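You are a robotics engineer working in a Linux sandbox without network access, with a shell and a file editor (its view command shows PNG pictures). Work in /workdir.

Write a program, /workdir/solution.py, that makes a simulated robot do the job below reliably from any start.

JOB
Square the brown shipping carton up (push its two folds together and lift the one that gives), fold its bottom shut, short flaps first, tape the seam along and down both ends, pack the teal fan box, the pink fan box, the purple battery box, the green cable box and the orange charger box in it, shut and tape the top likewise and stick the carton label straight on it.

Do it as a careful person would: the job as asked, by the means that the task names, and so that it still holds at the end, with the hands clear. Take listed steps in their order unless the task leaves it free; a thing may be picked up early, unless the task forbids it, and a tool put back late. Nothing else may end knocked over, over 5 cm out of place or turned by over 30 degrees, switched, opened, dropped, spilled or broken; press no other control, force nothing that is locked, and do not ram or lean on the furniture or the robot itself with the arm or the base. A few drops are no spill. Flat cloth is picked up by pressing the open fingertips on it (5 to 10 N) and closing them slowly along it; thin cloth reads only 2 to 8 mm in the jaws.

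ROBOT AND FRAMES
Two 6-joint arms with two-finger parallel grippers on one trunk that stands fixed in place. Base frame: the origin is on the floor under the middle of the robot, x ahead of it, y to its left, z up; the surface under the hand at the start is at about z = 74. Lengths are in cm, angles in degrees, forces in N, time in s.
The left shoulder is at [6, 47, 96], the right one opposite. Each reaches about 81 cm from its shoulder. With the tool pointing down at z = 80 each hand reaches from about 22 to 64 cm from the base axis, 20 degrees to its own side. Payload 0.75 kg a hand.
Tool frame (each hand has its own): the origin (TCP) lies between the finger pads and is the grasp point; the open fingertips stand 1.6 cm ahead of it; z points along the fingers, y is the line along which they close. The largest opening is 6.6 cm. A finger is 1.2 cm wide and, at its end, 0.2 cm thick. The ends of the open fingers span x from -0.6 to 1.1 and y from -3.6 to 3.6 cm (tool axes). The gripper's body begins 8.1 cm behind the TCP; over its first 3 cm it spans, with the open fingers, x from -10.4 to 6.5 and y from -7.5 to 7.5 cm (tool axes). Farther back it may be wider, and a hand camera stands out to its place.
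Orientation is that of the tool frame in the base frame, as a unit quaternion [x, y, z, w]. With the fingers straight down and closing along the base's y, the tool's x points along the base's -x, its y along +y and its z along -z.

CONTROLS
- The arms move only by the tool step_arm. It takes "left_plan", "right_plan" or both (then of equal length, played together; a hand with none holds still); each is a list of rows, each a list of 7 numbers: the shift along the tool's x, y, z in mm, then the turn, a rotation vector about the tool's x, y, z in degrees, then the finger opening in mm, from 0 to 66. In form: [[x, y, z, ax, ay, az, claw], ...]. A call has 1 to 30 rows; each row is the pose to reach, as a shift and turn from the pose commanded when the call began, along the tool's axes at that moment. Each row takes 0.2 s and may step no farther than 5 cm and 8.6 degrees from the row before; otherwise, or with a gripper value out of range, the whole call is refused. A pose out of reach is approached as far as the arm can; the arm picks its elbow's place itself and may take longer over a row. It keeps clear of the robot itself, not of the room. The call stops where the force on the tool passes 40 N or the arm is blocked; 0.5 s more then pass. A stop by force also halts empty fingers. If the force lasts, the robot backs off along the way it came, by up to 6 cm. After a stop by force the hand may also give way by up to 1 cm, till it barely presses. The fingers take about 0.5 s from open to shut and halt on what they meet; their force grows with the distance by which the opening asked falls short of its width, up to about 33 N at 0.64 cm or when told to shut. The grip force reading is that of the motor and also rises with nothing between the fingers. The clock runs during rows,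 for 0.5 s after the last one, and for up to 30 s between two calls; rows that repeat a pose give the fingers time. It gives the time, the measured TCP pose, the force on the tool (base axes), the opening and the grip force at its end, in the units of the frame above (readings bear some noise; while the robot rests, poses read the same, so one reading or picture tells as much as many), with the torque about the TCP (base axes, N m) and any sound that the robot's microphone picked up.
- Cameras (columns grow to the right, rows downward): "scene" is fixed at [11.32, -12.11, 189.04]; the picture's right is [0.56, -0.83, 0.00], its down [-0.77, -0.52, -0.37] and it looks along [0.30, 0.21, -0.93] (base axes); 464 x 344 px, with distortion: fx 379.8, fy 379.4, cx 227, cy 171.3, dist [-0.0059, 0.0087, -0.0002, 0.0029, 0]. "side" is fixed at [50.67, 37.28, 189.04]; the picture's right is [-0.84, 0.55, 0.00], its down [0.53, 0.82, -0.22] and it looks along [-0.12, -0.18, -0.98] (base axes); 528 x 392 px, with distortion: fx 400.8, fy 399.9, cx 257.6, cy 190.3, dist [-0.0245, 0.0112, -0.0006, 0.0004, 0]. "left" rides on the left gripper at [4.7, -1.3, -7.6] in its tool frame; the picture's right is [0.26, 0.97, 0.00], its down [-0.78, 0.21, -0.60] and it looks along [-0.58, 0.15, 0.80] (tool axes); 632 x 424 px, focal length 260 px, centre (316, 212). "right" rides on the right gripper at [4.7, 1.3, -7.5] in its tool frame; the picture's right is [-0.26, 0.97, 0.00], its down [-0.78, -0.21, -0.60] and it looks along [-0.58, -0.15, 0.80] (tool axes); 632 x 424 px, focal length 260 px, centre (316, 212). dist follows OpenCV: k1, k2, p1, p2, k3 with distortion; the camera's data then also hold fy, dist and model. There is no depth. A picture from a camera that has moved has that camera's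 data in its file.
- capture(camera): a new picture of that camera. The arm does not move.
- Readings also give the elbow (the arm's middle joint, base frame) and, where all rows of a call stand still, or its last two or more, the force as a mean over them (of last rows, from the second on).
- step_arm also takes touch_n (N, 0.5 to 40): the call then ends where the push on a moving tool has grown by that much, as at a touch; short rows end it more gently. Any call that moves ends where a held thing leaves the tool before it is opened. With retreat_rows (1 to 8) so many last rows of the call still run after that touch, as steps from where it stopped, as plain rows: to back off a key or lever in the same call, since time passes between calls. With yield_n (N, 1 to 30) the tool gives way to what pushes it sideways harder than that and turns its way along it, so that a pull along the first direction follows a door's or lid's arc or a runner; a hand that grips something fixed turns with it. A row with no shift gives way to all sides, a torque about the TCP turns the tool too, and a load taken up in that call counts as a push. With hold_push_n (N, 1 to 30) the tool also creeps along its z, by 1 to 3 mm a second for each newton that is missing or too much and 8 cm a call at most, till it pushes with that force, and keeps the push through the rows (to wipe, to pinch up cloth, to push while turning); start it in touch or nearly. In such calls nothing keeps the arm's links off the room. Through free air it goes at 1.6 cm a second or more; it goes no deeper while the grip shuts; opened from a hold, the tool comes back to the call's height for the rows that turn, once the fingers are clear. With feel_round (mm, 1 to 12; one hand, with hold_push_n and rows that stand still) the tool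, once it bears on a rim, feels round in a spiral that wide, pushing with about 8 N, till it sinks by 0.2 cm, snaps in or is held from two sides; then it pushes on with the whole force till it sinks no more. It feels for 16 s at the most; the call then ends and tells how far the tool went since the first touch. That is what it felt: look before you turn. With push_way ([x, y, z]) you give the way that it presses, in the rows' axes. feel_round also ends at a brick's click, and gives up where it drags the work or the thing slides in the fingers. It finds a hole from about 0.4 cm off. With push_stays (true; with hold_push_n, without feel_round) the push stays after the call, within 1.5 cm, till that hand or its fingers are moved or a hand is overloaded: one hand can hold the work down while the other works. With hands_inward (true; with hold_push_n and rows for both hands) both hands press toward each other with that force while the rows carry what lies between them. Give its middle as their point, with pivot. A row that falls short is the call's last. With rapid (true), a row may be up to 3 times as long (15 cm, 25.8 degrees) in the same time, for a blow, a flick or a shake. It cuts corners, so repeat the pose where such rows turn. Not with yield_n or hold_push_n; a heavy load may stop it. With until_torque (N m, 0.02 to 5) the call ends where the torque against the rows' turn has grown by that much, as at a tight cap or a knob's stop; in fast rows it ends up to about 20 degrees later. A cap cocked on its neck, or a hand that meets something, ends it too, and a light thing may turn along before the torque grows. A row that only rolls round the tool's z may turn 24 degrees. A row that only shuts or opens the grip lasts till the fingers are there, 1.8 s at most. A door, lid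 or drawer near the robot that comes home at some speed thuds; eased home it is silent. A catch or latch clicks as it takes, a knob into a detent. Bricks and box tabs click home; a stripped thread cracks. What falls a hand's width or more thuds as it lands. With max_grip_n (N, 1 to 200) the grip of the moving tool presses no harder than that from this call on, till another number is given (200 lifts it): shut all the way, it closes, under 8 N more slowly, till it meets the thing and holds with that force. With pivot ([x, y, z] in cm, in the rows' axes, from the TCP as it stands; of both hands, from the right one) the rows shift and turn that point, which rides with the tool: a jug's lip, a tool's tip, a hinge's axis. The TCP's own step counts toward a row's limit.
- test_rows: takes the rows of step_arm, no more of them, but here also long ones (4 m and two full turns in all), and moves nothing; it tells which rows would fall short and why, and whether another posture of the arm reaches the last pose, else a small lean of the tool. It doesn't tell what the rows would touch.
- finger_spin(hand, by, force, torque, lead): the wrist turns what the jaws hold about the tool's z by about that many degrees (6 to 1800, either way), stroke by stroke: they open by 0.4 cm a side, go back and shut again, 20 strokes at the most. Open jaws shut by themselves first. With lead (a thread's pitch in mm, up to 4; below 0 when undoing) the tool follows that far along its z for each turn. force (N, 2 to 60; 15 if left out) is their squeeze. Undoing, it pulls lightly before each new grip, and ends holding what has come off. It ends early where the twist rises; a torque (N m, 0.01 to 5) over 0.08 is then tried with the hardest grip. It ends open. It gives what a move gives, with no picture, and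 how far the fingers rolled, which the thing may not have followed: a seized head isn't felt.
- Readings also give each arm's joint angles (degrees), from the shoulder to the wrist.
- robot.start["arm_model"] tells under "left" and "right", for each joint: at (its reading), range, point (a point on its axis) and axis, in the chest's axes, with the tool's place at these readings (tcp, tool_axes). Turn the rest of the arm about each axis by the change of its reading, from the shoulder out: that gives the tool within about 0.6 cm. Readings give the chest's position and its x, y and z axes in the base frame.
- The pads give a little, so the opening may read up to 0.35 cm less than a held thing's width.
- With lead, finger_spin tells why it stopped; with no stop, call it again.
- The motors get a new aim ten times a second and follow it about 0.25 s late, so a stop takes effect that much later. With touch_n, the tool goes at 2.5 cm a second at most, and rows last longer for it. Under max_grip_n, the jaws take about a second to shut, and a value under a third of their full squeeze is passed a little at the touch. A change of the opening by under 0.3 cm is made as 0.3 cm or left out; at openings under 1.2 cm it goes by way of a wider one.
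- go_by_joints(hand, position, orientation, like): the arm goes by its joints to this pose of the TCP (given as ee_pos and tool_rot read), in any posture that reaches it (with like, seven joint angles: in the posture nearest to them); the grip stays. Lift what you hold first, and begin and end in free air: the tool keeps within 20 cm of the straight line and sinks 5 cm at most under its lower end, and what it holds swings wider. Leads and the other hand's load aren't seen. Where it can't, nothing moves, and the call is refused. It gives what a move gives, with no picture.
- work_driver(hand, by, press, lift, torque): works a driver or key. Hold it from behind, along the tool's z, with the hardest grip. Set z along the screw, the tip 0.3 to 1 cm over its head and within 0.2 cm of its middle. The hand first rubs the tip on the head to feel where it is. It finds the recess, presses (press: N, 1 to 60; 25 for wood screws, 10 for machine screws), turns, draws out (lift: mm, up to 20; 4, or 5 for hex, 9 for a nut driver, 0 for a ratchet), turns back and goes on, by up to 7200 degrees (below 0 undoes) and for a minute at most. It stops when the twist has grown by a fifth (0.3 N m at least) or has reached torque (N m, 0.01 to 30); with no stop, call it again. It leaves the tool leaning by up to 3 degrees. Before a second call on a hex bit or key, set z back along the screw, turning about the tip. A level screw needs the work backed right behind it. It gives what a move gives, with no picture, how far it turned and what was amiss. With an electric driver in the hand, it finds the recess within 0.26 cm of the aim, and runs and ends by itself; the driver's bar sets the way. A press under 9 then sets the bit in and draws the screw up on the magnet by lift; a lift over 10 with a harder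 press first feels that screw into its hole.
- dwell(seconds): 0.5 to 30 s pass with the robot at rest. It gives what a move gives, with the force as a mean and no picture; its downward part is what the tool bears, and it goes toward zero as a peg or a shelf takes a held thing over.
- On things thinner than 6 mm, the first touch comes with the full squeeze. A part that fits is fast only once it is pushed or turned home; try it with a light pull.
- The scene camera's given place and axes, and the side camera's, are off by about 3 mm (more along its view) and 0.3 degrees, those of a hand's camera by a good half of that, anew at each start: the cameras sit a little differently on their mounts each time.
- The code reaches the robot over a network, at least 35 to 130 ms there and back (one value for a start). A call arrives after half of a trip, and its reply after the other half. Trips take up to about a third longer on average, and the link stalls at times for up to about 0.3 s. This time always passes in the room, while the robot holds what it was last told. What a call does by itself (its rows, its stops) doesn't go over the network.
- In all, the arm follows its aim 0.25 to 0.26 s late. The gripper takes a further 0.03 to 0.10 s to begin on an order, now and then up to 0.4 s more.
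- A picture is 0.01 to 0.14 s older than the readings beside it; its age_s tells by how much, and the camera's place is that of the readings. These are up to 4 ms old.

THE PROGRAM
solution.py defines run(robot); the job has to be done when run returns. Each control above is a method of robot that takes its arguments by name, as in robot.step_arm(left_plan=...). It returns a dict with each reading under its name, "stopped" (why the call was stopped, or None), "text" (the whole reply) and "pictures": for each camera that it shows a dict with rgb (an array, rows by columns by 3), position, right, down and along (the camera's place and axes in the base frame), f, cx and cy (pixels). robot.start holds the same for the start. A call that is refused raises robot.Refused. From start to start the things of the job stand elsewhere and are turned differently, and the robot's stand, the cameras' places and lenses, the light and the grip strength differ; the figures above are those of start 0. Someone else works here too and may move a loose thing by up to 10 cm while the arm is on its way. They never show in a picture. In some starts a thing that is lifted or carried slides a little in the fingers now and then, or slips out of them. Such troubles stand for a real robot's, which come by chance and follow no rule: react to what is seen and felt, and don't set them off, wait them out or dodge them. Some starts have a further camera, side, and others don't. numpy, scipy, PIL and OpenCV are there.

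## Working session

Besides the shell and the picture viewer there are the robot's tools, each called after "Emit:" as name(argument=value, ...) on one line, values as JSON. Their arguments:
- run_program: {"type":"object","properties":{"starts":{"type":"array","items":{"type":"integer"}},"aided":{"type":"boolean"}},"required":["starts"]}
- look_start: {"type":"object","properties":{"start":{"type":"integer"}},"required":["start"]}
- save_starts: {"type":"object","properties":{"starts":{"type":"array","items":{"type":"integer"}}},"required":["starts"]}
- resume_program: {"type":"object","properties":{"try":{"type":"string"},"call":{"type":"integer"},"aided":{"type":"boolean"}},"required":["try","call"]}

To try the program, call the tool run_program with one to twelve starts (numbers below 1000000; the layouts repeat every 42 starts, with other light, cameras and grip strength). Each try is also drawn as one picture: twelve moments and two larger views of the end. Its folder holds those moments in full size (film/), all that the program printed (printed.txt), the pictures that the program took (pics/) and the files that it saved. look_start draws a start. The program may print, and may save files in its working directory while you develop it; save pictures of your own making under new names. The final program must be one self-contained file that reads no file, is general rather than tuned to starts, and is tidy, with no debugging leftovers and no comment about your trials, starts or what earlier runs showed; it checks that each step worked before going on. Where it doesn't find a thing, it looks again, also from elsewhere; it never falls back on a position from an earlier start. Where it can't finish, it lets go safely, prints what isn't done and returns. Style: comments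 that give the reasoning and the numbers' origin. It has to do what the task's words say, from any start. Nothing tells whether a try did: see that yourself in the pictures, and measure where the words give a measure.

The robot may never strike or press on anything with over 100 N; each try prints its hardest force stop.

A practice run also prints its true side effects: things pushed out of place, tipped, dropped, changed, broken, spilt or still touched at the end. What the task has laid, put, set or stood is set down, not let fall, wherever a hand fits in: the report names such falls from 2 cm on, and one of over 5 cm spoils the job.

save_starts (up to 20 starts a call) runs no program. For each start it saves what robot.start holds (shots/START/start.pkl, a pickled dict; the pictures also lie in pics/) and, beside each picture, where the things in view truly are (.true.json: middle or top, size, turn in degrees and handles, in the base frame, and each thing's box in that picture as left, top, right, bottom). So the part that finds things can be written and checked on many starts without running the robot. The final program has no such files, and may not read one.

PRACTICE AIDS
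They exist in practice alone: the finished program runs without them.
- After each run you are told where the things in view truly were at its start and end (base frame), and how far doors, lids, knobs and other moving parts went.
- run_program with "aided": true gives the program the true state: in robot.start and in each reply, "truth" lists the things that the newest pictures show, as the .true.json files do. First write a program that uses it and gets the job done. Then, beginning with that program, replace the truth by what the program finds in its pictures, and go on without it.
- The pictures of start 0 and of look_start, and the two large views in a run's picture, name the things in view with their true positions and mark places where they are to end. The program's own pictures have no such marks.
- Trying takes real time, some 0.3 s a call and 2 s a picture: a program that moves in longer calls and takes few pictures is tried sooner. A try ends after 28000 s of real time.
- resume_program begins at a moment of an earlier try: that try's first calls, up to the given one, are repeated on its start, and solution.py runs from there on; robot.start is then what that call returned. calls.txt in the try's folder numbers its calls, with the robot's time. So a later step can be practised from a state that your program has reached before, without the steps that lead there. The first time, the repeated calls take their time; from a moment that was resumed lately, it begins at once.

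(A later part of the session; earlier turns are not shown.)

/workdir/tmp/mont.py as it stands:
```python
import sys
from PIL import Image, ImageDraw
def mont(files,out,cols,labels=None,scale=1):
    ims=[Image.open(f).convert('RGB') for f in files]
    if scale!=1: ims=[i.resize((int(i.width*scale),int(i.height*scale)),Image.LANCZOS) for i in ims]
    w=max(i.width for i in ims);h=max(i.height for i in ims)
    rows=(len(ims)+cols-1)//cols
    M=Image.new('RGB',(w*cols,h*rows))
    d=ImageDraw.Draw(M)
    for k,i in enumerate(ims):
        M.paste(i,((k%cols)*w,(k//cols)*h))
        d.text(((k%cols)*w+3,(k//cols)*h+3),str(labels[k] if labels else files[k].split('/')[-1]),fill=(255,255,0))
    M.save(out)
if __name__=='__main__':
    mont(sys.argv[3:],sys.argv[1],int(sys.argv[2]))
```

```bash
cd /workdir; ls; cat lib.py; cat exp.py; cat last.sh; cat solution.py
```

```text
__pycache__
exp.py
last.sh
lib.py
lib0.py
pics
runs
shots
solution.py
start0
tmp
import numpy as np, time, json, pickle
from scipy.spatial.transform import Rotation as Rot
from PIL import Image
np.set_printoptions(precision=2,suppress=True,linewidth=200)
X,Y,Z=np.eye(3)
def vec(*a): return np.array(a,float)
def unit(v):
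    v=np.array(v,float); return v/np.linalg.norm(v)
def rot(axis,deg): return Rot.from_rotvec(unit(axis)*np.radians(deg)).as_matrix()
def rotvec(R): return np.degrees(Rot.from_matrix(R).as_rotvec())
def frame(z,x=None,y=None):
    z=unit(z)
    if x is not None:
        x=np.array(x,float); x=unit(x-z*(x@z)); y=np.cross(z,x)
    else:
        y=np.array(y,float); y=unit(y-z*(y@z)); x=np.cross(y,z)
    return np.column_stack([x,y,z])
DOWN=frame(-Z,y=Y)
SIDE={'left':-1,'right':1}
LIM=np.array([[-175,175],[-104,70],[2,178],[-175,175],[-105,126],[-175,175]],float)
RC=np.column_stack([-Z,Y,X])
UP,UPOFF,FORE,HAND=30.594,11.31,30.0,20.0
def shoulder(h): return vec(6,-47*SIDE[h],96)
def fk(h,q,all=False):
    s=SIDE[h]
    R=rot(Z,s*q[0]); e=shoulder(h)+R@rot(Y,q[1]+UPOFF)@Z*UP
    R=R@rot(Y,q[1]+q[2]-90); w=e+R@X*FORE
    R=R@rot(X,s*q[3])@rot(Y,q[4])@rot(X,s*q[5])
    if all: return e,w,w+R@X*HAND,R@RC
    return w+R@X*HAND,R@RC
def ik(h,p,R):
    s=SIDE[h]; w=np.array(p)-R[:,2]*HAND-shoulder(h)
    r=np.hypot(w[0],w[1]); d=np.hypot(r,w[2])
    if d>=UP+FORE or d<5: return []
    psi=np.degrees(np.arctan2(w[1],w[0]))
    up=np.arctan2(w[2],r)+np.arccos((UP**2+d*d-FORE**2)/(2*UP*d))
    q1=90-np.degrees(up)-UPOFF
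    fp=np.degrees(np.arctan2(w[2]-UP*np.sin(up),r-UP*np.cos(up)))
    q2=90-q1-fp
    M=(rot(Z,psi)@rot(Y,-fp)).T@R@RC.T
    b=np.degrees(np.arccos(np.clip(M[0,0],-1,1)))
    a=np.degrees(np.arctan2(M[1,0],-M[2,0])); c=np.degrees(np.arctan2(M[0,1],M[0,2]))
    wrap=lambda x:(x+180)%360-180
    return [vec(s*psi,q1,q2,s*a,b,s*c),vec(s*psi,q1,q2,s*wrap(a+180),-b,s*wrap(c+180))]
def margin(q): return float(np.min(np.minimum(q-LIM[:,0],LIM[:,1]-q)))
def cam_axes(h):
    s=SIDE[h]
    C=np.column_stack([[-0.26*s,0.97,0],[-0.78,-0.21*s,-0.6],[-0.58,-0.15*s,0.8]])
    u,_,vt=np.linalg.svd(C); return u@vt, vec(4.7,1.3*s,-7.55)
def look_pose(h,cam,target,down=X,pix=(316,110)):
    C,o=cam_axes(h)
    ray=unit([pix[0]-316,pix[1]-212,260])
    R=frame(np.array(target,float)-cam,y=down)@frame(ray,y=Y).T@C.T
    return np.array(cam,float)-R@o,R
def interp(a,b,t):
    return a[0]+(b[0]-a[0])*t, a[1]@Rot.from_rotvec(Rot.from_matrix(a[1].T@b[1]).as_rotvec()*t).as_matrix()
class Bot:
    def __init__(s,robot):
        s.r=robot; s.last=robot.start; s.cmd={}; s.claw={}; s.n=0; s.truth=robot.start.get('truth',[])
        if 'left_ee_pos' not in s.last: s.last=robot.dwell(seconds=0.5); s.n+=1
        for h in SIDE:
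            s.cmd[h]=s.pose(h); s.claw[h]=s.last[h+'_opening']*10
            if s.last[h+'_grasp_force']>5 : s.claw[h]=0
    def pose(s,h):
        return np.array(s.last[h+'_ee_pos'],float),Rot.from_quat(s.last[h+'_tool_rot']).as_matrix()
    def q(s,h): return np.delete(s.last[h+'_joint angles'],2)
    def force(s,h): return np.array(s.last[h+'_ft_force'])
    def report(s,hands,tag=''):
        for h in hands:
            q,Q=s.pose(h); p,R=s.cmd[h]
            print(f"#{s.n} t={s.last['clock']} {tag} {h[0]} p",q,'err',q-p,rotvec(Q@R.T).round(1),'F',s.force(h),'M',s.last[h+'_moment'],'op',s.last[h+'_opening'],s.last[h+'_grasp_force'],'q',s.q(h).round(),'STOP' if s.last['stopped'] else '')
    def play(s,paths,tag='',sync=False,**kw):
        """paths: hand -> list of (p,R,claw), one per row"""
        n=max(len(v) for v in paths.values())
        for k in range(0,n,30):
            plans={};ends={}
            for h,path in paths.items():
                path=(list(path)+[path[-1]]*n)[:n][k:k+30]
                p0,R0=s.cmd[h]
                plans[h+'_plan']=[[*map(float,R0.T@(p-p0)*10),*map(float,rotvec(R0.T@R)),float(c)] for p,R,c in path]
                ends[h]=path[-1]
            s.last=s.r.step_arm(**plans,**kw); s.n+=1
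            s.truth=s.last.get('truth',s.truth)
            for h,(p,R,c) in ends.items(): s.cmd[h]=(np.array(p,float),R); s.claw[h]=c
            s.report(paths,tag)
            extra=[k for k in s.last if k not in KNOWN and k!='stops so far' and not k.endswith("tool's z of")]
            if extra: print('   ',{k:s.last[k] for k in extra})
            for h in paths:
                if s.last['stopped'] or sync or any(k.startswith(h+' hand out of reach') for k in s.last): s.cmd[h]=s.pose(h)
            if s.last['stopped']: break
        return s.last
    def move(s,step=3.0,turn=7.0,hold=0,tag='',left=None,right=None,**kw):
        """left/right: (p,R,claw) or a list of them (equal lengths), straight lines between"""
        goals={h:(g if isinstance(g,list) else [g]) for h,g in (('left',left),('right',right)) if g is not None}
        paths={h:[] for h in goals}; cur={h:(*s.cmd[h],s.claw[h]) for h in goals}
        for i in range(max(len(g) for g in goals.values())):
            nxt={}
            n=1
            for h,g in goals.items():
                w=g[min(i,len(g)-1)]; w=tuple(w)+(None,)*(3-len(w))
                nxt[h]=tuple(cur[h][j] if w[j] is None else (np.array(w[j],float) if j<2 else w[j]) for j in range(3))
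                n=max(n,int(np.ceil(np.linalg.norm(nxt[h][0]-cur[h][0])/step-1e-6)),int(np.ceil(np.linalg.norm(rotvec(cur[h][1].T@nxt[h][1]))/turn-1e-6)))
            for h in goals:
                paths[h]+=[(*interp(cur[h],nxt[h],k/n),nxt[h][2]) for k in range(1,n+1)]
            cur=nxt
        for h in paths: paths[h]+=[paths[h][-1]]*hold
        return s.play(paths,tag,**kw)
    def grip(s,h,c,**kw):
        return s.play({h:[(*s.cmd[h],c)]},'grip',**kw)
    def joints(s,h,p,R,like=None):
        kw={} if like is None else {'like':[float(v) for v in np.insert(like,2,0)]}
        s.last=s.r.go_by_joints(hand=h,position=[float(v) for v in p],orientation=[float(v) for v in Rot.from_matrix(R).as_quat()],**kw); s.n+=1
        s.cmd[h]=(np.array(p,float),R); s.report([h],'joints')
    def dwell(s,t):
        s.last=s.r.dwell(seconds=t); s.n+=1; s.truth=s.last.get('truth',s.truth); s.report(SIDE,'dwell')
    def shot(s,*cams,name=None):
        out={}
        for c in cams:
            r=s.r.capture(camera=c); s.n+=1; s.truth=r.get('truth',s.truth); out[c]=r['pictures'][c]
            if name:
                Image.fromarray(out[c]['rgb']).save(f'{name}_{c}.png')
                pickle.dump({'pic':out[c],'truth':s.truth,'last':{k:v for k,v in s.last.items() if k not in('pictures','truth')}},open(f'{name}_{c}.pkl','wb'))
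        return out
    def thing(s,name):
        for t in s.truth:
            if t['name'].endswith(name): return t
    def show(s,*names):
        for t in s.truth:
            if any(n in t['name'] for n in names):
                print('    T',t['name'].replace('brown shipping ',''),{k:v for k,v in t.items() if k not in('name','moves','shut_open','box','size')})
    def flaps(s):
        out=[]
        for t in s.truth:
            if 'now' in t: out.append(t['name'].replace('brown shipping carton ','')+f" {t['now']:.0f}")
            elif t['name']=='brown shipping carton': out.append(f"C {t['centre']} yaw {t['yaw']} tilt {t['tilt']}")
        print('    T',' | '.join(sorted(out)))
KNOWN={'stopped','text','clock','chest position','chest axes','truth','pictures'}|{h+'_'+k for h in SIDE for k in('ee_pos','tool_rot','ft_force','moment','opening','grasp_force','joint angles','elbow','mean force')}
def project(pic,P):
    d=np.atleast_2d(P)-pic['position']
    z=d@pic['along']; x=d@pic['right']/z; y=d@pic['down']/z
    if 'dist' in pic:
        k1,k2,p1,p2,k3=pic['dist']; r=x*x+y*y; g=1+r*(k1+r*(k2+r*k3))
        x,y=x*g+2*p1*x*y+p2*(r+2*x*x),y*g+p1*(r+2*y*y)+2*p2*x*y
    return np.column_stack([pic['f']*x+pic['cx'],pic.get('fy',pic['f'])*y+pic['cy']])
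def ray(pic,u,v):
    x=(u-pic['cx'])/pic['f']; y=(v-pic['cy'])/pic.get('fy',pic['f'])
    return unit(x*np.array(pic['right'])+y*np.array(pic['down'])+np.array(pic['along']))
def on_plane(pic,u,v,z):
    d=ray(pic,u,v); return pic['position']+d*(z-pic['position'][2])/d[2]
def rectify(pic,o,a,b,na,nb,res):
    import cv2
    i,j=np.meshgrid(np.arange(na),np.arange(nb))
    P=o+i.reshape(-1,1)*res*a+j.reshape(-1,1)*res*b
    uv=project(pic,P).astype(np.float32).reshape(nb,na,2)
    return cv2.remap(pic['rgb'],uv[...,0],uv[...,1],cv2.INTER_CUBIC)
def jac(h,q):
    s=SIDE[h]; e,w,p,Rt=fk(h,q,True)
    R=rot(Z,s*q[0]); side=R@Y; Rf=R@rot(Y,q[1]+q[2]-90); Rw=Rf@rot(X,s*q[3])
    ax=[s*Z,side,side,s*(Rf@X),Rw@Y,s*Rt[:,2]]; pt=[shoulder(h),shoulder(h),e,w,w,w]
    return np.array([np.r_[np.cross(a,(p-o)/100),a] for a,o in zip(ax,pt)]).T
from lib import *
def gun_pose(roller,phi,head=90,ug=-8.5):
    """tool pose for the in-line gun: roller centre, handle elevation phi, nose heading head"""
    f=rot(Z,head)@X; c,s=np.cos(np.radians(phi)),np.sin(np.radians(phi))
    u=f*c-Z*s; v=f*s+Z*c
    return np.array(roller,float)-(14.1-ug)*u+3.2*v, frame(u,y=v)
def take_gun(b):
    b.move(right=([32,-22,92],DOWN,66))
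    b.shot('side'); g=b.thing('gun'); G=rot(Z,g['yaw']); c=np.array(g['centre']); c[2]=0
    R=G@DOWN
    p=c+G@vec(-8.5,-1.8,76.9)
    b.move(right=(p+vec(0,0,8),R,56))
    b.move(right=(p,R,56),step=1.2)
    b.grip('right',0)
    L=23.5
    def arc(a): return p+G@vec(L-L*np.cos(np.radians(a)),0,L*np.sin(np.radians(a)))
    b.play({'right':[(arc(a),R,0) for a in np.linspace(0,50,11)[1:]]+[(arc(50),G@rot(Y,-t)@DOWN,0) for t in np.linspace(0,40,9)[1:]]})
    b.shot('side','right',name='inline'); b.show('gun')
    b.move(right=(arc(50)+vec(0,0,10),R),turn=5)
    b.shot('side','right',name='up'); b.show('gun')
#!/bin/bash
# usage: last.sh cols name1 name2 ...  -> prints log, makes tmp/m1.png
cd /workdir; d=${D:-$(ls -d runs/* | tail -1)}; echo $d
c=$1; shift
if [ -n "$c" ]; then python3 -c "
import sys; sys.path.insert(0,'tmp')
from mont import mont
mont([f'$d/{s}.png' for s in sys.argv[1:]],'tmp/m1.png',$c,scale=${S:-1})
" "$@"; fi
n=$(wc -l < $d/printed.txt)
cut -c1-${W:-220} $d/printed.txt | grep -v "dwell l" | head -${N:-100}
import sys
sys.path.insert(0,'/workdir')
from exp import *
def run(robot):
    b=Bot(robot)
    # look at the right hand with the left camera
    pl,Rl=look_pose('left',vec(35,28,97),vec(35,-2,97),down=Z)
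    b.move(right=([35,-4,92],DOWN,66),left=(pl,Rl,66)); b.shot('left',name='hand0')
    b.move(right=([35,-4,92],rot(Z,90)@DOWN,66)); b.shot('left',name='hand1')
    b.move(right=([35,-4,92],rot(Z,90)@DOWN,0),hold=3); b.shot('left',name='hand2')
    b.move(right=([35,-14,92],DOWN,66),left=([38,33,95],DOWN,66))
    c=b.thing('shipping carton') or {'centre':[40.9,17.8,74.2],'yaw':-93}
    C=rot(Z,c['yaw']+90); o=vec(*c['centre'][:2],74)
    def P(x,y,z): return o+C@vec(x,y,z)
    def hand(h,y,z,tilt):
        s=SIDE[h]
        R=C@rot(X,s*tilt)@rot(Z,s*90)@DOWN
        return P(0,y,z)-1.6*R[:,2],R,60
    b.move(right=hand('right',-32,10,0),left=hand('left',14.3,10,0))
    b.move(right=hand('right',-32,0,0),left=hand('left',14.3,0,0),step=1.5)
    b.shot('side','left','right',name='a'); b.flaps()
    b.move(right=hand('right',-30.5,0,0),left=hand('left',12.5,0,0),step=0.4)
    b.shot('side',name='b'); b.flaps()
    b.move(right=hand('right',-29.5,0,0),left=hand('left',11.5,0,0),step=0.4)
    b.shot('side',name='c'); b.flaps()
    for th in (10,20,35,50,70,90):
        a=np.radians(th)
        b.move(right=hand('right',-12.5-18*np.cos(a)+1.2,18*np.sin(a),th*0.6),left=hand('left',11.5,0,max(0,th-20)*0.55),step=0.7,turn=4)
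        b.shot('side',name=f't{th}'); b.flaps()
    b.shot('scene','left','right',name='sq')
    p,R=b.cmd['right']
    b.move(right=(p-8*Y,R),step=0.7)
    b.shot('side',name='rel'); b.flaps()
    b.dwell(3); b.flaps()
```

View /workdir/start0/pics/000_scene.png

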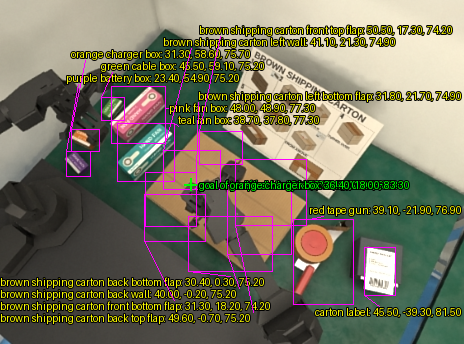

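```bash
cd /workdir; python3 -c "
import json
for c in ('scene','side'):
    d=json.load(open(f'shots/0/pics/000_{c}.true.json'))
    print(c, type(d))
    for t in (d if isinstance(d,list) else d['things']): print(t)
"; ls shots/0 shots/0/pics; cat runs/011_start0/printed.txt | cut -c1-260 | head -70
```

```text
scene <class 'dict'>
{'name': 'brown shipping carton', 'centre': [40.9, 17.8, 74.2], 'size': [25.0, 10.1, 0.4], 'yaw': -93.0, 'tilt': 0, 'foot_top_z': [74.0, 74.3]}
{'name': 'teal fan box', 'centre': [38.7, 37.8, 77.3], 'size': [18.4, 5.9, 6.6], 'yaw': -7.0, 'tilt': 0, 'foot_top_z': [74.0, 80.6], 'box': [117, 123, 174, 181]}
{'name': 'brown shipping carton inside', 'top': [36.4, 18.0, 83.3], 'size': [23.8, 16.8], 'yaw': -93.0}
{'name': 'pink fan box', 'centre': [48.0, 48.9, 77.3], 'size': [18.4, 5.9, 6.6], 'yaw': 175.0, 'tilt': 0, 'foot_top_z': [74.0, 80.6], 'box': [111, 86, 165, 143]}
{'name': 'purple battery box', 'centre': [23.4, 54.9, 75.2], 'size': [7.2, 4.0, 2.4], 'yaw': -101.0, 'tilt': 0, 'foot_top_z': [74.0, 76.4], 'box': [66, 151, 90, 176]}
{'name': 'green cable box', 'centre': [45.5, 59.1, 75.2], 'size': [7.2, 4.0, 2.4], 'yaw': 5.0, 'tilt': 0, 'foot_top_z': [74.0, 76.4], 'box': [101, 97, 124, 120]}
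{'name': 'orange charger box', 'centre': [31.3, 58.6, 75.7], 'size': [7.0, 4.2, 3.4], 'yaw': -82.0, 'tilt': 0, 'foot_top_z': [74.0, 77.4], 'box': [71, 129, 99, 151]}
{'name': 'carton label', 'centre': [45.5, -39.3, 81.5], 'size': [7.6, 11.4, 0.0], 'yaw': -68.0, 'tilt': 0, 'foot_top_z': [81.4, 81.6], 'box': [364, 247, 395, 295]}
{'name': 'brown shipping carton back bottom flap', 'centre': [30.4, 0.3, 75.2], 'handles': [[26.5, -3.6, 75.2]], 'moves': 'turns', 'axis': [-0.05, -1.0, 0.0], 'pivot': [34.9, 0.0, 75.2], 'now': 0.0, 'shut_open': [90.0, 0.0], 'box': [188, 216, 272, 271]}
{'name': 'brown shipping carton back wall', 'centre': [40.0, -0.2, 75.2], 'moves': 'turns', 'axis': [-1.0, 0.05, 0.0], 'pivot': [39.4, -12.7, 75.0], 'now': 178.0, 'shut_open': [90.0, 0.0], 'box': [227, 185, 291, 254]}
{'name': 'brown shipping carton front bottom flap', 'centre': [31.3, 18.2, 74.2], 'handles': [[27.7, 22.5, 74.2]], 'moves': 'turns', 'axis': [0.05, 1.0, 0.0], 'pivot': [35.8, 18.0, 74.2], 'now': 0.0, 'shut_open': [90.0, 0.0], 'box': [144, 194, 205, 241]}
{'name': 'brown shipping carton left bottom flap', 'centre': [31.8, 21.7, 74.9], 'handles': [[28.0, 19.0, 75.0]], 'moves': 'turns', 'axis': [-0.05, -1.0, 0.03], 'pivot': [36.4, 21.5, 74.9], 'now': 0.0, 'shut_open': [90.0, 0.0], 'box': [145, 172, 196, 226]}
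{'name': 'brown shipping carton back top flap', 'centre': [49.6, -0.7, 75.2], 'handles': [[53.4, -0.9, 75.2]], 'moves': 'turns', 'axis': [0.05, 1.0, 0.0], 'pivot': [45.1, -0.5, 75.2], 'now': 0.0, 'shut_open': [90.0, 0.0], 'box': [235, 159, 306, 225]}
{'name': 'brown shipping carton left wall', 'centre': [41.1, 21.3, 74.9], 'moves': 'turns', 'axis': [-1.0, 0.05, 0.0], 'pivot': [40.6, 12.3, 75.0], 'now': 2.0, 'shut_open': [90.0, 0.0], 'box': [163, 150, 220, 189]}
{'name': 'brown shipping carton front top flap', 'centre': [50.5, 17.3, 74.2], 'handles': [[54.2, 17.1, 74.2]], 'moves': 'turns', 'axis': [-0.05, -1.0, 0.0], 'pivot': [46.0, 17.5, 74.2], 'now': 0.0, 'shut_open': [90.0, 0.0], 'box': [199, 131, 242, 164]}
{'name': 'red tape gun', 'centre': [39.1, -21.9, 76.9], 'size': [30.7, 12.5, 5.8], 'yaw': 2.0, 'tilt': 0, 'foot_top_z': [74.0, 79.8], 'handles': [[29.8, -24.0, 76.9]], 'box': [293, 219, 353, 304]}
side <class 'dict'>
{'name': 'brown shipping carton', 'centre': [40.9, 17.8, 74.2], 'size': [25.0, 10.1, 0.4], 'yaw': -93.0, 'tilt': 0, 'foot_top_z': [74.0, 74.3]}
{'name': 'teal fan box', 'centre': [38.7, 37.8, 77.3], 'size': [18.4, 5.9, 6.6], 'yaw': -7.0, 'tilt': 0, 'foot_top_z': [74.0, 80.6], 'box': [261, 232, 323, 282]}
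{'name': 'brown shipping carton inside', 'top': [36.4, 18.0, 83.3], 'size': [23.8, 16.8], 'yaw': -93.0}
{'name': 'pink fan box', 'centre': [48.0, 48.9, 77.3], 'size': [18.4, 5.9, 6.6], 'yaw': 175.0, 'tilt': 0, 'foot_top_z': [74.0, 80.6], 'box': [255, 285, 328, 340]}
{'name': 'purple battery box', 'centre': [23.4, 54.9, 75.2], 'size': [7.2, 4.0, 2.4], 'yaw': -101.0, 'tilt': 0, 'foot_top_z': [74.0, 76.4], 'box': [362, 264, 389, 295]}
{'name': 'green cable box', 'centre': [45.5, 59.1, 75.2], 'size': [7.2, 4.0, 2.4], 'yaw': 5.0, 'tilt': 0, 'foot_top_z': [74.0, 76.4], 'box': [304, 323, 334, 354]}
{'name': 'orange charger box', 'centre': [31.3, 58.6, 75.7], 'size': [7.0, 4.2, 3.4], 'yaw': -82.0, 'tilt': 0, 'foot_top_z': [74.0, 77.4], 'box': [345, 291, 377, 322]}
{'name': 'carton label', 'centre': [45.5, -39.3, 81.5], 'size': [7.6, 11.4, 0.0], 'yaw': -68.0, 'tilt': 0, 'foot_top_z': [81.4, 81.6], 'box': [112, 30, 155, 72]}
{'name': 'brown shipping carton back bottom flap', 'centre': [30.4, 0.3, 75.2], 'handles': [[26.5, -3.6, 75.2]], 'moves': 'turns', 'axis': [-0.05, -1.0, 0.0], 'pivot': [34.9, 0.0, 75.2], 'now': 0.0, 'shut_open': [90.0, 0.0], 'box': [226, 97, 281, 178]}
{'name': 'brown shipping carton back wall', 'centre': [40.0, -0.2, 75.2], 'moves': 'turns', 'axis': [-1.0, 0.05, 0.0], 'pivot': [39.4, -12.7, 75.0], 'now': 178.0, 'shut_open': [90.0, 0.0], 'box': [185, 112, 256, 196]}
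{'name': 'brown shipping carton front bottom flap', 'centre': [31.3, 18.2, 74.2], 'handles': [[27.7, 22.5, 74.2]], 'moves': 'turns', 'axis': [0.05, 1.0, 0.0], 'pivot': [35.8, 18.0, 74.2], 'now': 0.0, 'shut_open': [90.0, 0.0], 'box': [256, 163, 313, 231]}
{'name': 'brown shipping carton left bottom flap', 'centre': [31.8, 21.7, 74.9], 'handles': [[28.0, 19.0, 75.0]], 'moves': 'turns', 'axis': [-0.05, -1.0, 0.03], 'pivot': [36.4, 21.5, 74.9], 'now': 0.0, 'shut_open': [90.0, 0.0], 'box': [255, 165, 313, 232]}
{'name': 'brown shipping carton back top flap', 'centre': [49.6, -0.7, 75.2], 'handles': [[53.4, -0.9, 75.2]], 'moves': 'turns', 'axis': [0.05, 1.0, 0.0], 'pivot': [45.1, -0.5, 75.2], 'now': 0.0, 'shut_open': [90.0, 0.0], 'box': [159, 127, 225, 211]}
{'name': 'brown shipping carton left wall', 'centre': [41.1, 21.3, 74.9], 'moves': 'turns', 'axis': [-1.0, 0.05, 0.0], 'pivot': [40.6, 12.3, 75.0], 'now': 2.0, 'shut_open': [90.0, 0.0], 'box': [226, 179, 286, 249]}
{'name': 'brown shipping carton front top flap', 'centre': [50.5, 17.3, 74.2], 'handles': [[54.2, 17.1, 74.2]], 'moves': 'turns', 'axis': [-0.05, -1.0, 0.0], 'pivot': [46.0, 17.5, 74.2], 'now': 0.0, 'shut_open': [90.0, 0.0], 'box': [197, 195, 249, 265]}
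{'name': 'red tape gun', 'centre': [39.1, -21.9, 76.9], 'size': [30.7, 12.5, 5.8], 'yaw': 2.0, 'tilt': 0, 'foot_top_z': [74.0, 79.8], 'handles': [[29.8, -24.0, 76.9]], 'box': [129, 57, 225, 120]}
shots/0:
pics
start.pkl

shots/0/pics:
000_left.json
000_left.png
000_left.true.json
000_right.json
000_right.png
000_right.true.json
000_scene.json
000_scene.png
000_scene.true.json
000_side.json
000_side.png
000_side.true.json
#1 t=4.3  l p [34.94 19.64 99.54] err [-0.12  0.21 -0.17] [0.4 0.4 0.3] F [-2.5  0.   0.1] M [0.12, 0.0, 0.09] op 6.6 0.1 q [  16.    4.  129.   89.   68. -146.] 
#1 t=4.3  r p [34.92 -4.02 91.14] err [-0.08 -0.02 -0.86] [-0.8  0.8 -0. ] F [ 4.9  7.9 -0.1] M [-0.09, 0.06, 0.01] op 6.6 0.1 q [56. 37. 64.  0. 81. 56.] 
#3 t=7.7  r p [34.9  -4.08 91.18] err [-0.1  -0.08 -0.82] [-0.5  0.6 -0.5] F [ 2.   2.1 -1.4] M [0.12, 0.0, 0.0] op 6.6 0.0 q [ 56.  36.  64.   0.  80. -34.] 
#5 t=9.7  r p [34.87 -4.07 91.21] err [-0.13 -0.07 -0.79] [-0.5  0.6 -0.1] F [ 4.1  6.  -0.7] M [-0.12, 0.0, 0.01] op 0.0 26.2 q [ 56.  36.  64.   0.  80. -34.] 
#7 t=14.1  l p [37.78 32.94 94.96] err [-0.22 -0.06 -0.04] [-0.1  0.  -0.3] F [-3.5  1.7  0.5] M [-0.07, -0.08, 0.02] op 6.6 0.1 q [ 24.   2. 110.   0.  69.  23.] 
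#7 t=14.1  r p [ 34.85 -13.89  91.48] err [-0.15  0.11 -0.52] [-0.1  0.6  0.3] F [4.7 5.1 0.3] M [-0.08, 0.09, 0.0] op 6.6 0.1 q [49. 20. 90.  0. 70. 48.] 
#8 t=17.4  l p [41.37 32.13 85.65] err [-0.28  0.05  0.05] [0.3 0.4 0.1] F [-2.5  1.8  0.9] M [0.09, 0.13, -0.01] op 6.01 0.2 q [ 23.  16. 109.  -0.  55. -70.] 
#8 t=17.4  r p [ 38.86 -14.12  85.84] err [-0.37  0.04  0.24] [0.6 0.2 0. ] F [-3.9 -3.4 -0.4] M [0.04, -0.1, 0.06] op 6.01 0.1 q [ 45.  29.  88.   1.  63. -42.] 
#9 t=19.4  l p [41.94 31.77 76.2 ] err [ 0.29 -0.31  0.6 ] [-0.2 -0.5 -0.8] F [-1.  -1.2  5.9] M [0.2, -0.11, -0.07] op 5.99 0.0 q [ 23.  29. 112.  -0.  39. -71.] 
#9 t=19.4  r p [ 38.8  -12.29  77.01] err [-0.43  1.87  1.41] [ 2.2 -1.1  2. ] F [-1.1 -0.3 -0.8] M [0.04, -0.08, -0.03] op 6.01 0.1 q [ 46.  39.  90.   1.  49. -43.] 
    T back top flap 0 | back wall 178 | front top flap 0 | left bottom flap 0 | left top flap 0 | left wall 2 | right bottom flap -0 | right wall 2
#13 t=21.6  l p [41.54 30.69 75.73] err [-0.01  0.41  0.13] [0.  0.2 0.2] F [-4.9  2.5  2.2] M [-0.04, -0.21, 0.02] op 5.99 0.1 q [ 25.  30. 111.  -0.  39. -68.] 
#13 t=21.6  r p [ 39.23 -12.72  75.89] err [-0.07 -0.06  0.29] [ 0.6  0.2 -0.2] F [-4.6 -4.5  3.3] M [0.12, -0.04, -0.01] op 6.01 0.1 q [ 46.  41.  88.   1.  51. -42.] 
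    T back bottom flap 0 | back wall 178 | front bottom flap 0 | left bottom flap 0 | left top flap 0 | left wall 2 | right bottom flap -0 | right wall 2
#15 t=22.9  l p [41.82 30.66 75.75] err [0.32 1.38 0.15] [0.3 0.2 2.4] F [-4.7  8.6  4.9] M [-0.04, -0.22, 0.28] op 5.99 0.0 q [ 25.  30. 110.  -0.  40. -66.] 
#15 t=22.9  r p [ 39.51 -12.58  75.84] err [ 0.15 -0.92  0.24] [-0.3  0.7  0.2] F [ -9.  -13.3   6.6] M [0.08, 0.02, 0.09] op 6.04 1.4 q [ 46.  42.  86.   0.  53. -42.] 
    T back wall 178 | front bottom flap 0 | front top flap 0 | left bottom flap 0 | left top flap 0 | left wall 2 | right bottom flap -0 | right wall 2
#17 t=24.6  l p [41.91 30.72 75.75] err [0.41 1.44 0.15] [0.4 0.2 2.4] F [-3.2  9.2  4.6] M [0.0, -0.2, 0.26] op 5.99 0.0 q [ 24.  30. 110.  -0.  40. -66.] 
#17 t=24.6  r p [ 39.61 -12.61  77.35] err [ 0.24 -1.26 -1.37] [-1.8  1.3  0.1] F [ 3.7 -1.6 -3.8] M [-0.14, 0.09, 0.19] op 6.01 0.4 q [ 44.  39.  88.   5.  50. -46.] 
    T back wall 178 | front bottom flap 0 | front top flap 0 | left bottom flap 0 | left top flap 0 | left wall 2 | right bottom flap -0 | right wall 2
#19 t=26.4  l p [41.98 30.9  75.74] err [0.48 1.62 0.14] [0.4 0.2 2.8] F [-1.9  9.3  2.7] M [-0.03, -0.19, 0.25] op 6.01 0.3 q [ 24.  31. 110.  -1.  40. -66.] 
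#19 t=26.4  r p [ 39.95 -12.26  80.44] err [ 0.54 -1.55 -1.28] [-1.6  1.1  0.3] F [ 4.  -3.1 -1.6] M [-0.17, -0.04, 0.27] op 6.01 0.9 q [ 42.  34.  91.  11.  48. -52.] 
    T back wall 178 | front bottom flap 0 | front top flap 0 | left bottom flap 0 | left top flap 0 | left wall 2 | right bottom flap -0 | right wall 2
#21 t=28.5  l p [42.3  31.36 75.67] err [0.79 1.85 0.09] [0.6 0.6 3.8] F [ 1.5  8.2 12.1] M [0.29, 0.79, 0.13] op 5.99 0.0 q [ 20.  30. 112.  12.  37. -79.] 
#21 t=28.5  r p [ 41.04 -11.51  84.44] err [ 1.53 -2.73 -1.38] [-2.5  0.1  0.4] F [  2.3 -12.8  -0.4] M [-0.16, -0.07, 0.54] op 6.01 0.4 q [ 40.  29.  92.  19.  47. -59.] 
    T back wall 178 | front bottom flap 0 | front top flap 0 | left bottom flap 0 | left top flap 0 | left wall 2 | right bottom flap -0 | right wall 2
#23 t=30.7  l p [42.3  31.8  75.72] err [0.77 2.06 0.19] [0.3 1.5 6.3] F [-0.6 11.2 13.5] M [0.2, 0.98, 0.33] op 5.99 0.1 q [ 15.  30. 114.  28.  36. -94.] 
#23 t=30.7  r p [ 43.01 -10.75  87.64] err [ 3.35 -4.91 -1.53] [-3.5 -0.7 -1.1] F [ -2.1 -26.1   4.8] M [-0.34, 0.24, 0.94] op 5.99 0.0 q [ 37.  27.  92.  27.  46. -65.] 
    T back bottom flap 0 | back wall 178 | front bottom flap 0 | front top flap 0 | left bottom flap 0 | left top flap 0 | left wall 2 | right bottom flap -0 | right wall 2
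#25 t=33.3  l p [44.11 34.38 76.43] err [2.57 4.36 1.01] [ 3.1 -1.1  8.5] F [-0.6  1.   8.1] M [0.73, 0.21, 0.05] op 6.01 0.1 q [   7.   30.  115.   42.   36. -113.] STOP
#25 t=33.3  r p [45.56 -7.3  91.94] err [ 5.63 -6.6  -0.16] [-3.1 -2.7 -4.3] F [0.  0.5 0.6] M [0.06, -0.07, -0.09] op 6.01 0.1 q [ 36.  27.  88.  40.  42. -73.] STOP
    {'stopped in row 9 (right hand)': 'the arm was blocked (hand on something outside); the commanded pose is now the measured one'}
    T back bottom flap 0 | back wall 176 | front bottom flap 0 | front top flap 0 | left bottom flap 0 | left top flap 0 | left wall 4 | right bottom flap -0 | right wall 4
#27 t=37.0  l p [44.32 33.51 77.73] err [2.77 3.23 2.48] [ 4.9 -1.5  7.9] F [-2.  -0.8  7.3] M [0.78, 0.21, 0.07] op 6.01 0.1 q [   4.   30.  116.   55.   42. -126.] STOP
#27 t=37.0  r p [41.97  0.56 92.41] err [ 1.73 -4.66 -0.53] [-5.9 -0.5 -1.4] F [3.8 2.5 0. ] M [0.05, 0.14, 0.06] op 6.01 0.0 q [ 43.  31.  84.  54.  38. -79.] STOP
    {'stopped in row 15 (left hand)': 'the force on the tool passed its limit at 40 N (the readings are from after the stop); the commanded pose is now the measured one'}
    T back bottom flap 0 | back wall 178 | front bottom flap -0 | front top flap 0 | left bottom flap 0 | left top flap 0 | left wall 2 | right bottom flap -0 | right wall 2
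#32 t=40.7  r p [42.   -7.42 91.8 ] err [ 0.03  0.02 -0.61] [-0.5  0.5 -0.2] F [ 4.7  3.6 -1.3] M [-0.06, -0.18, -0.04] op 6.01 0.1 q [ 36.  23.  99.  61.  40. -93.] 
    T back bottom flap 0 | back top flap -1 | back wall 178 | front bottom flap -0 | front top flap 0 | left bottom flap 0 | left top flap 0 | left wall 2
#34 t=44.4 dwell l p [44.36 33.51 77.76] err [0.04 0.   0.03] [0.1 0.2 0.1] F [-3.   0.4  4.4] M [0.35, 0.02, 0.22] op 6.01 0.0 q [   4.   30.  116.   54.   42. -126.] 
#34 t=44.4 dwell r p [41.97 -7.47 91.84] err [ 0.   -0.03 -0.57] [-0.4  0.4 -0.1] F [ 4.2  3.6 -2. ] M [-0.06, -0.1, -0.09] op 6.01 0.1 q [ 36.  23.  99.  61.  40. -93.] 
    T back bottom flap 0 | back top flap -1 | back wall 178 | front bottom flap -0 | front top flap 0 | left bottom flap 0 | left top flap 0 | left wall 2
```

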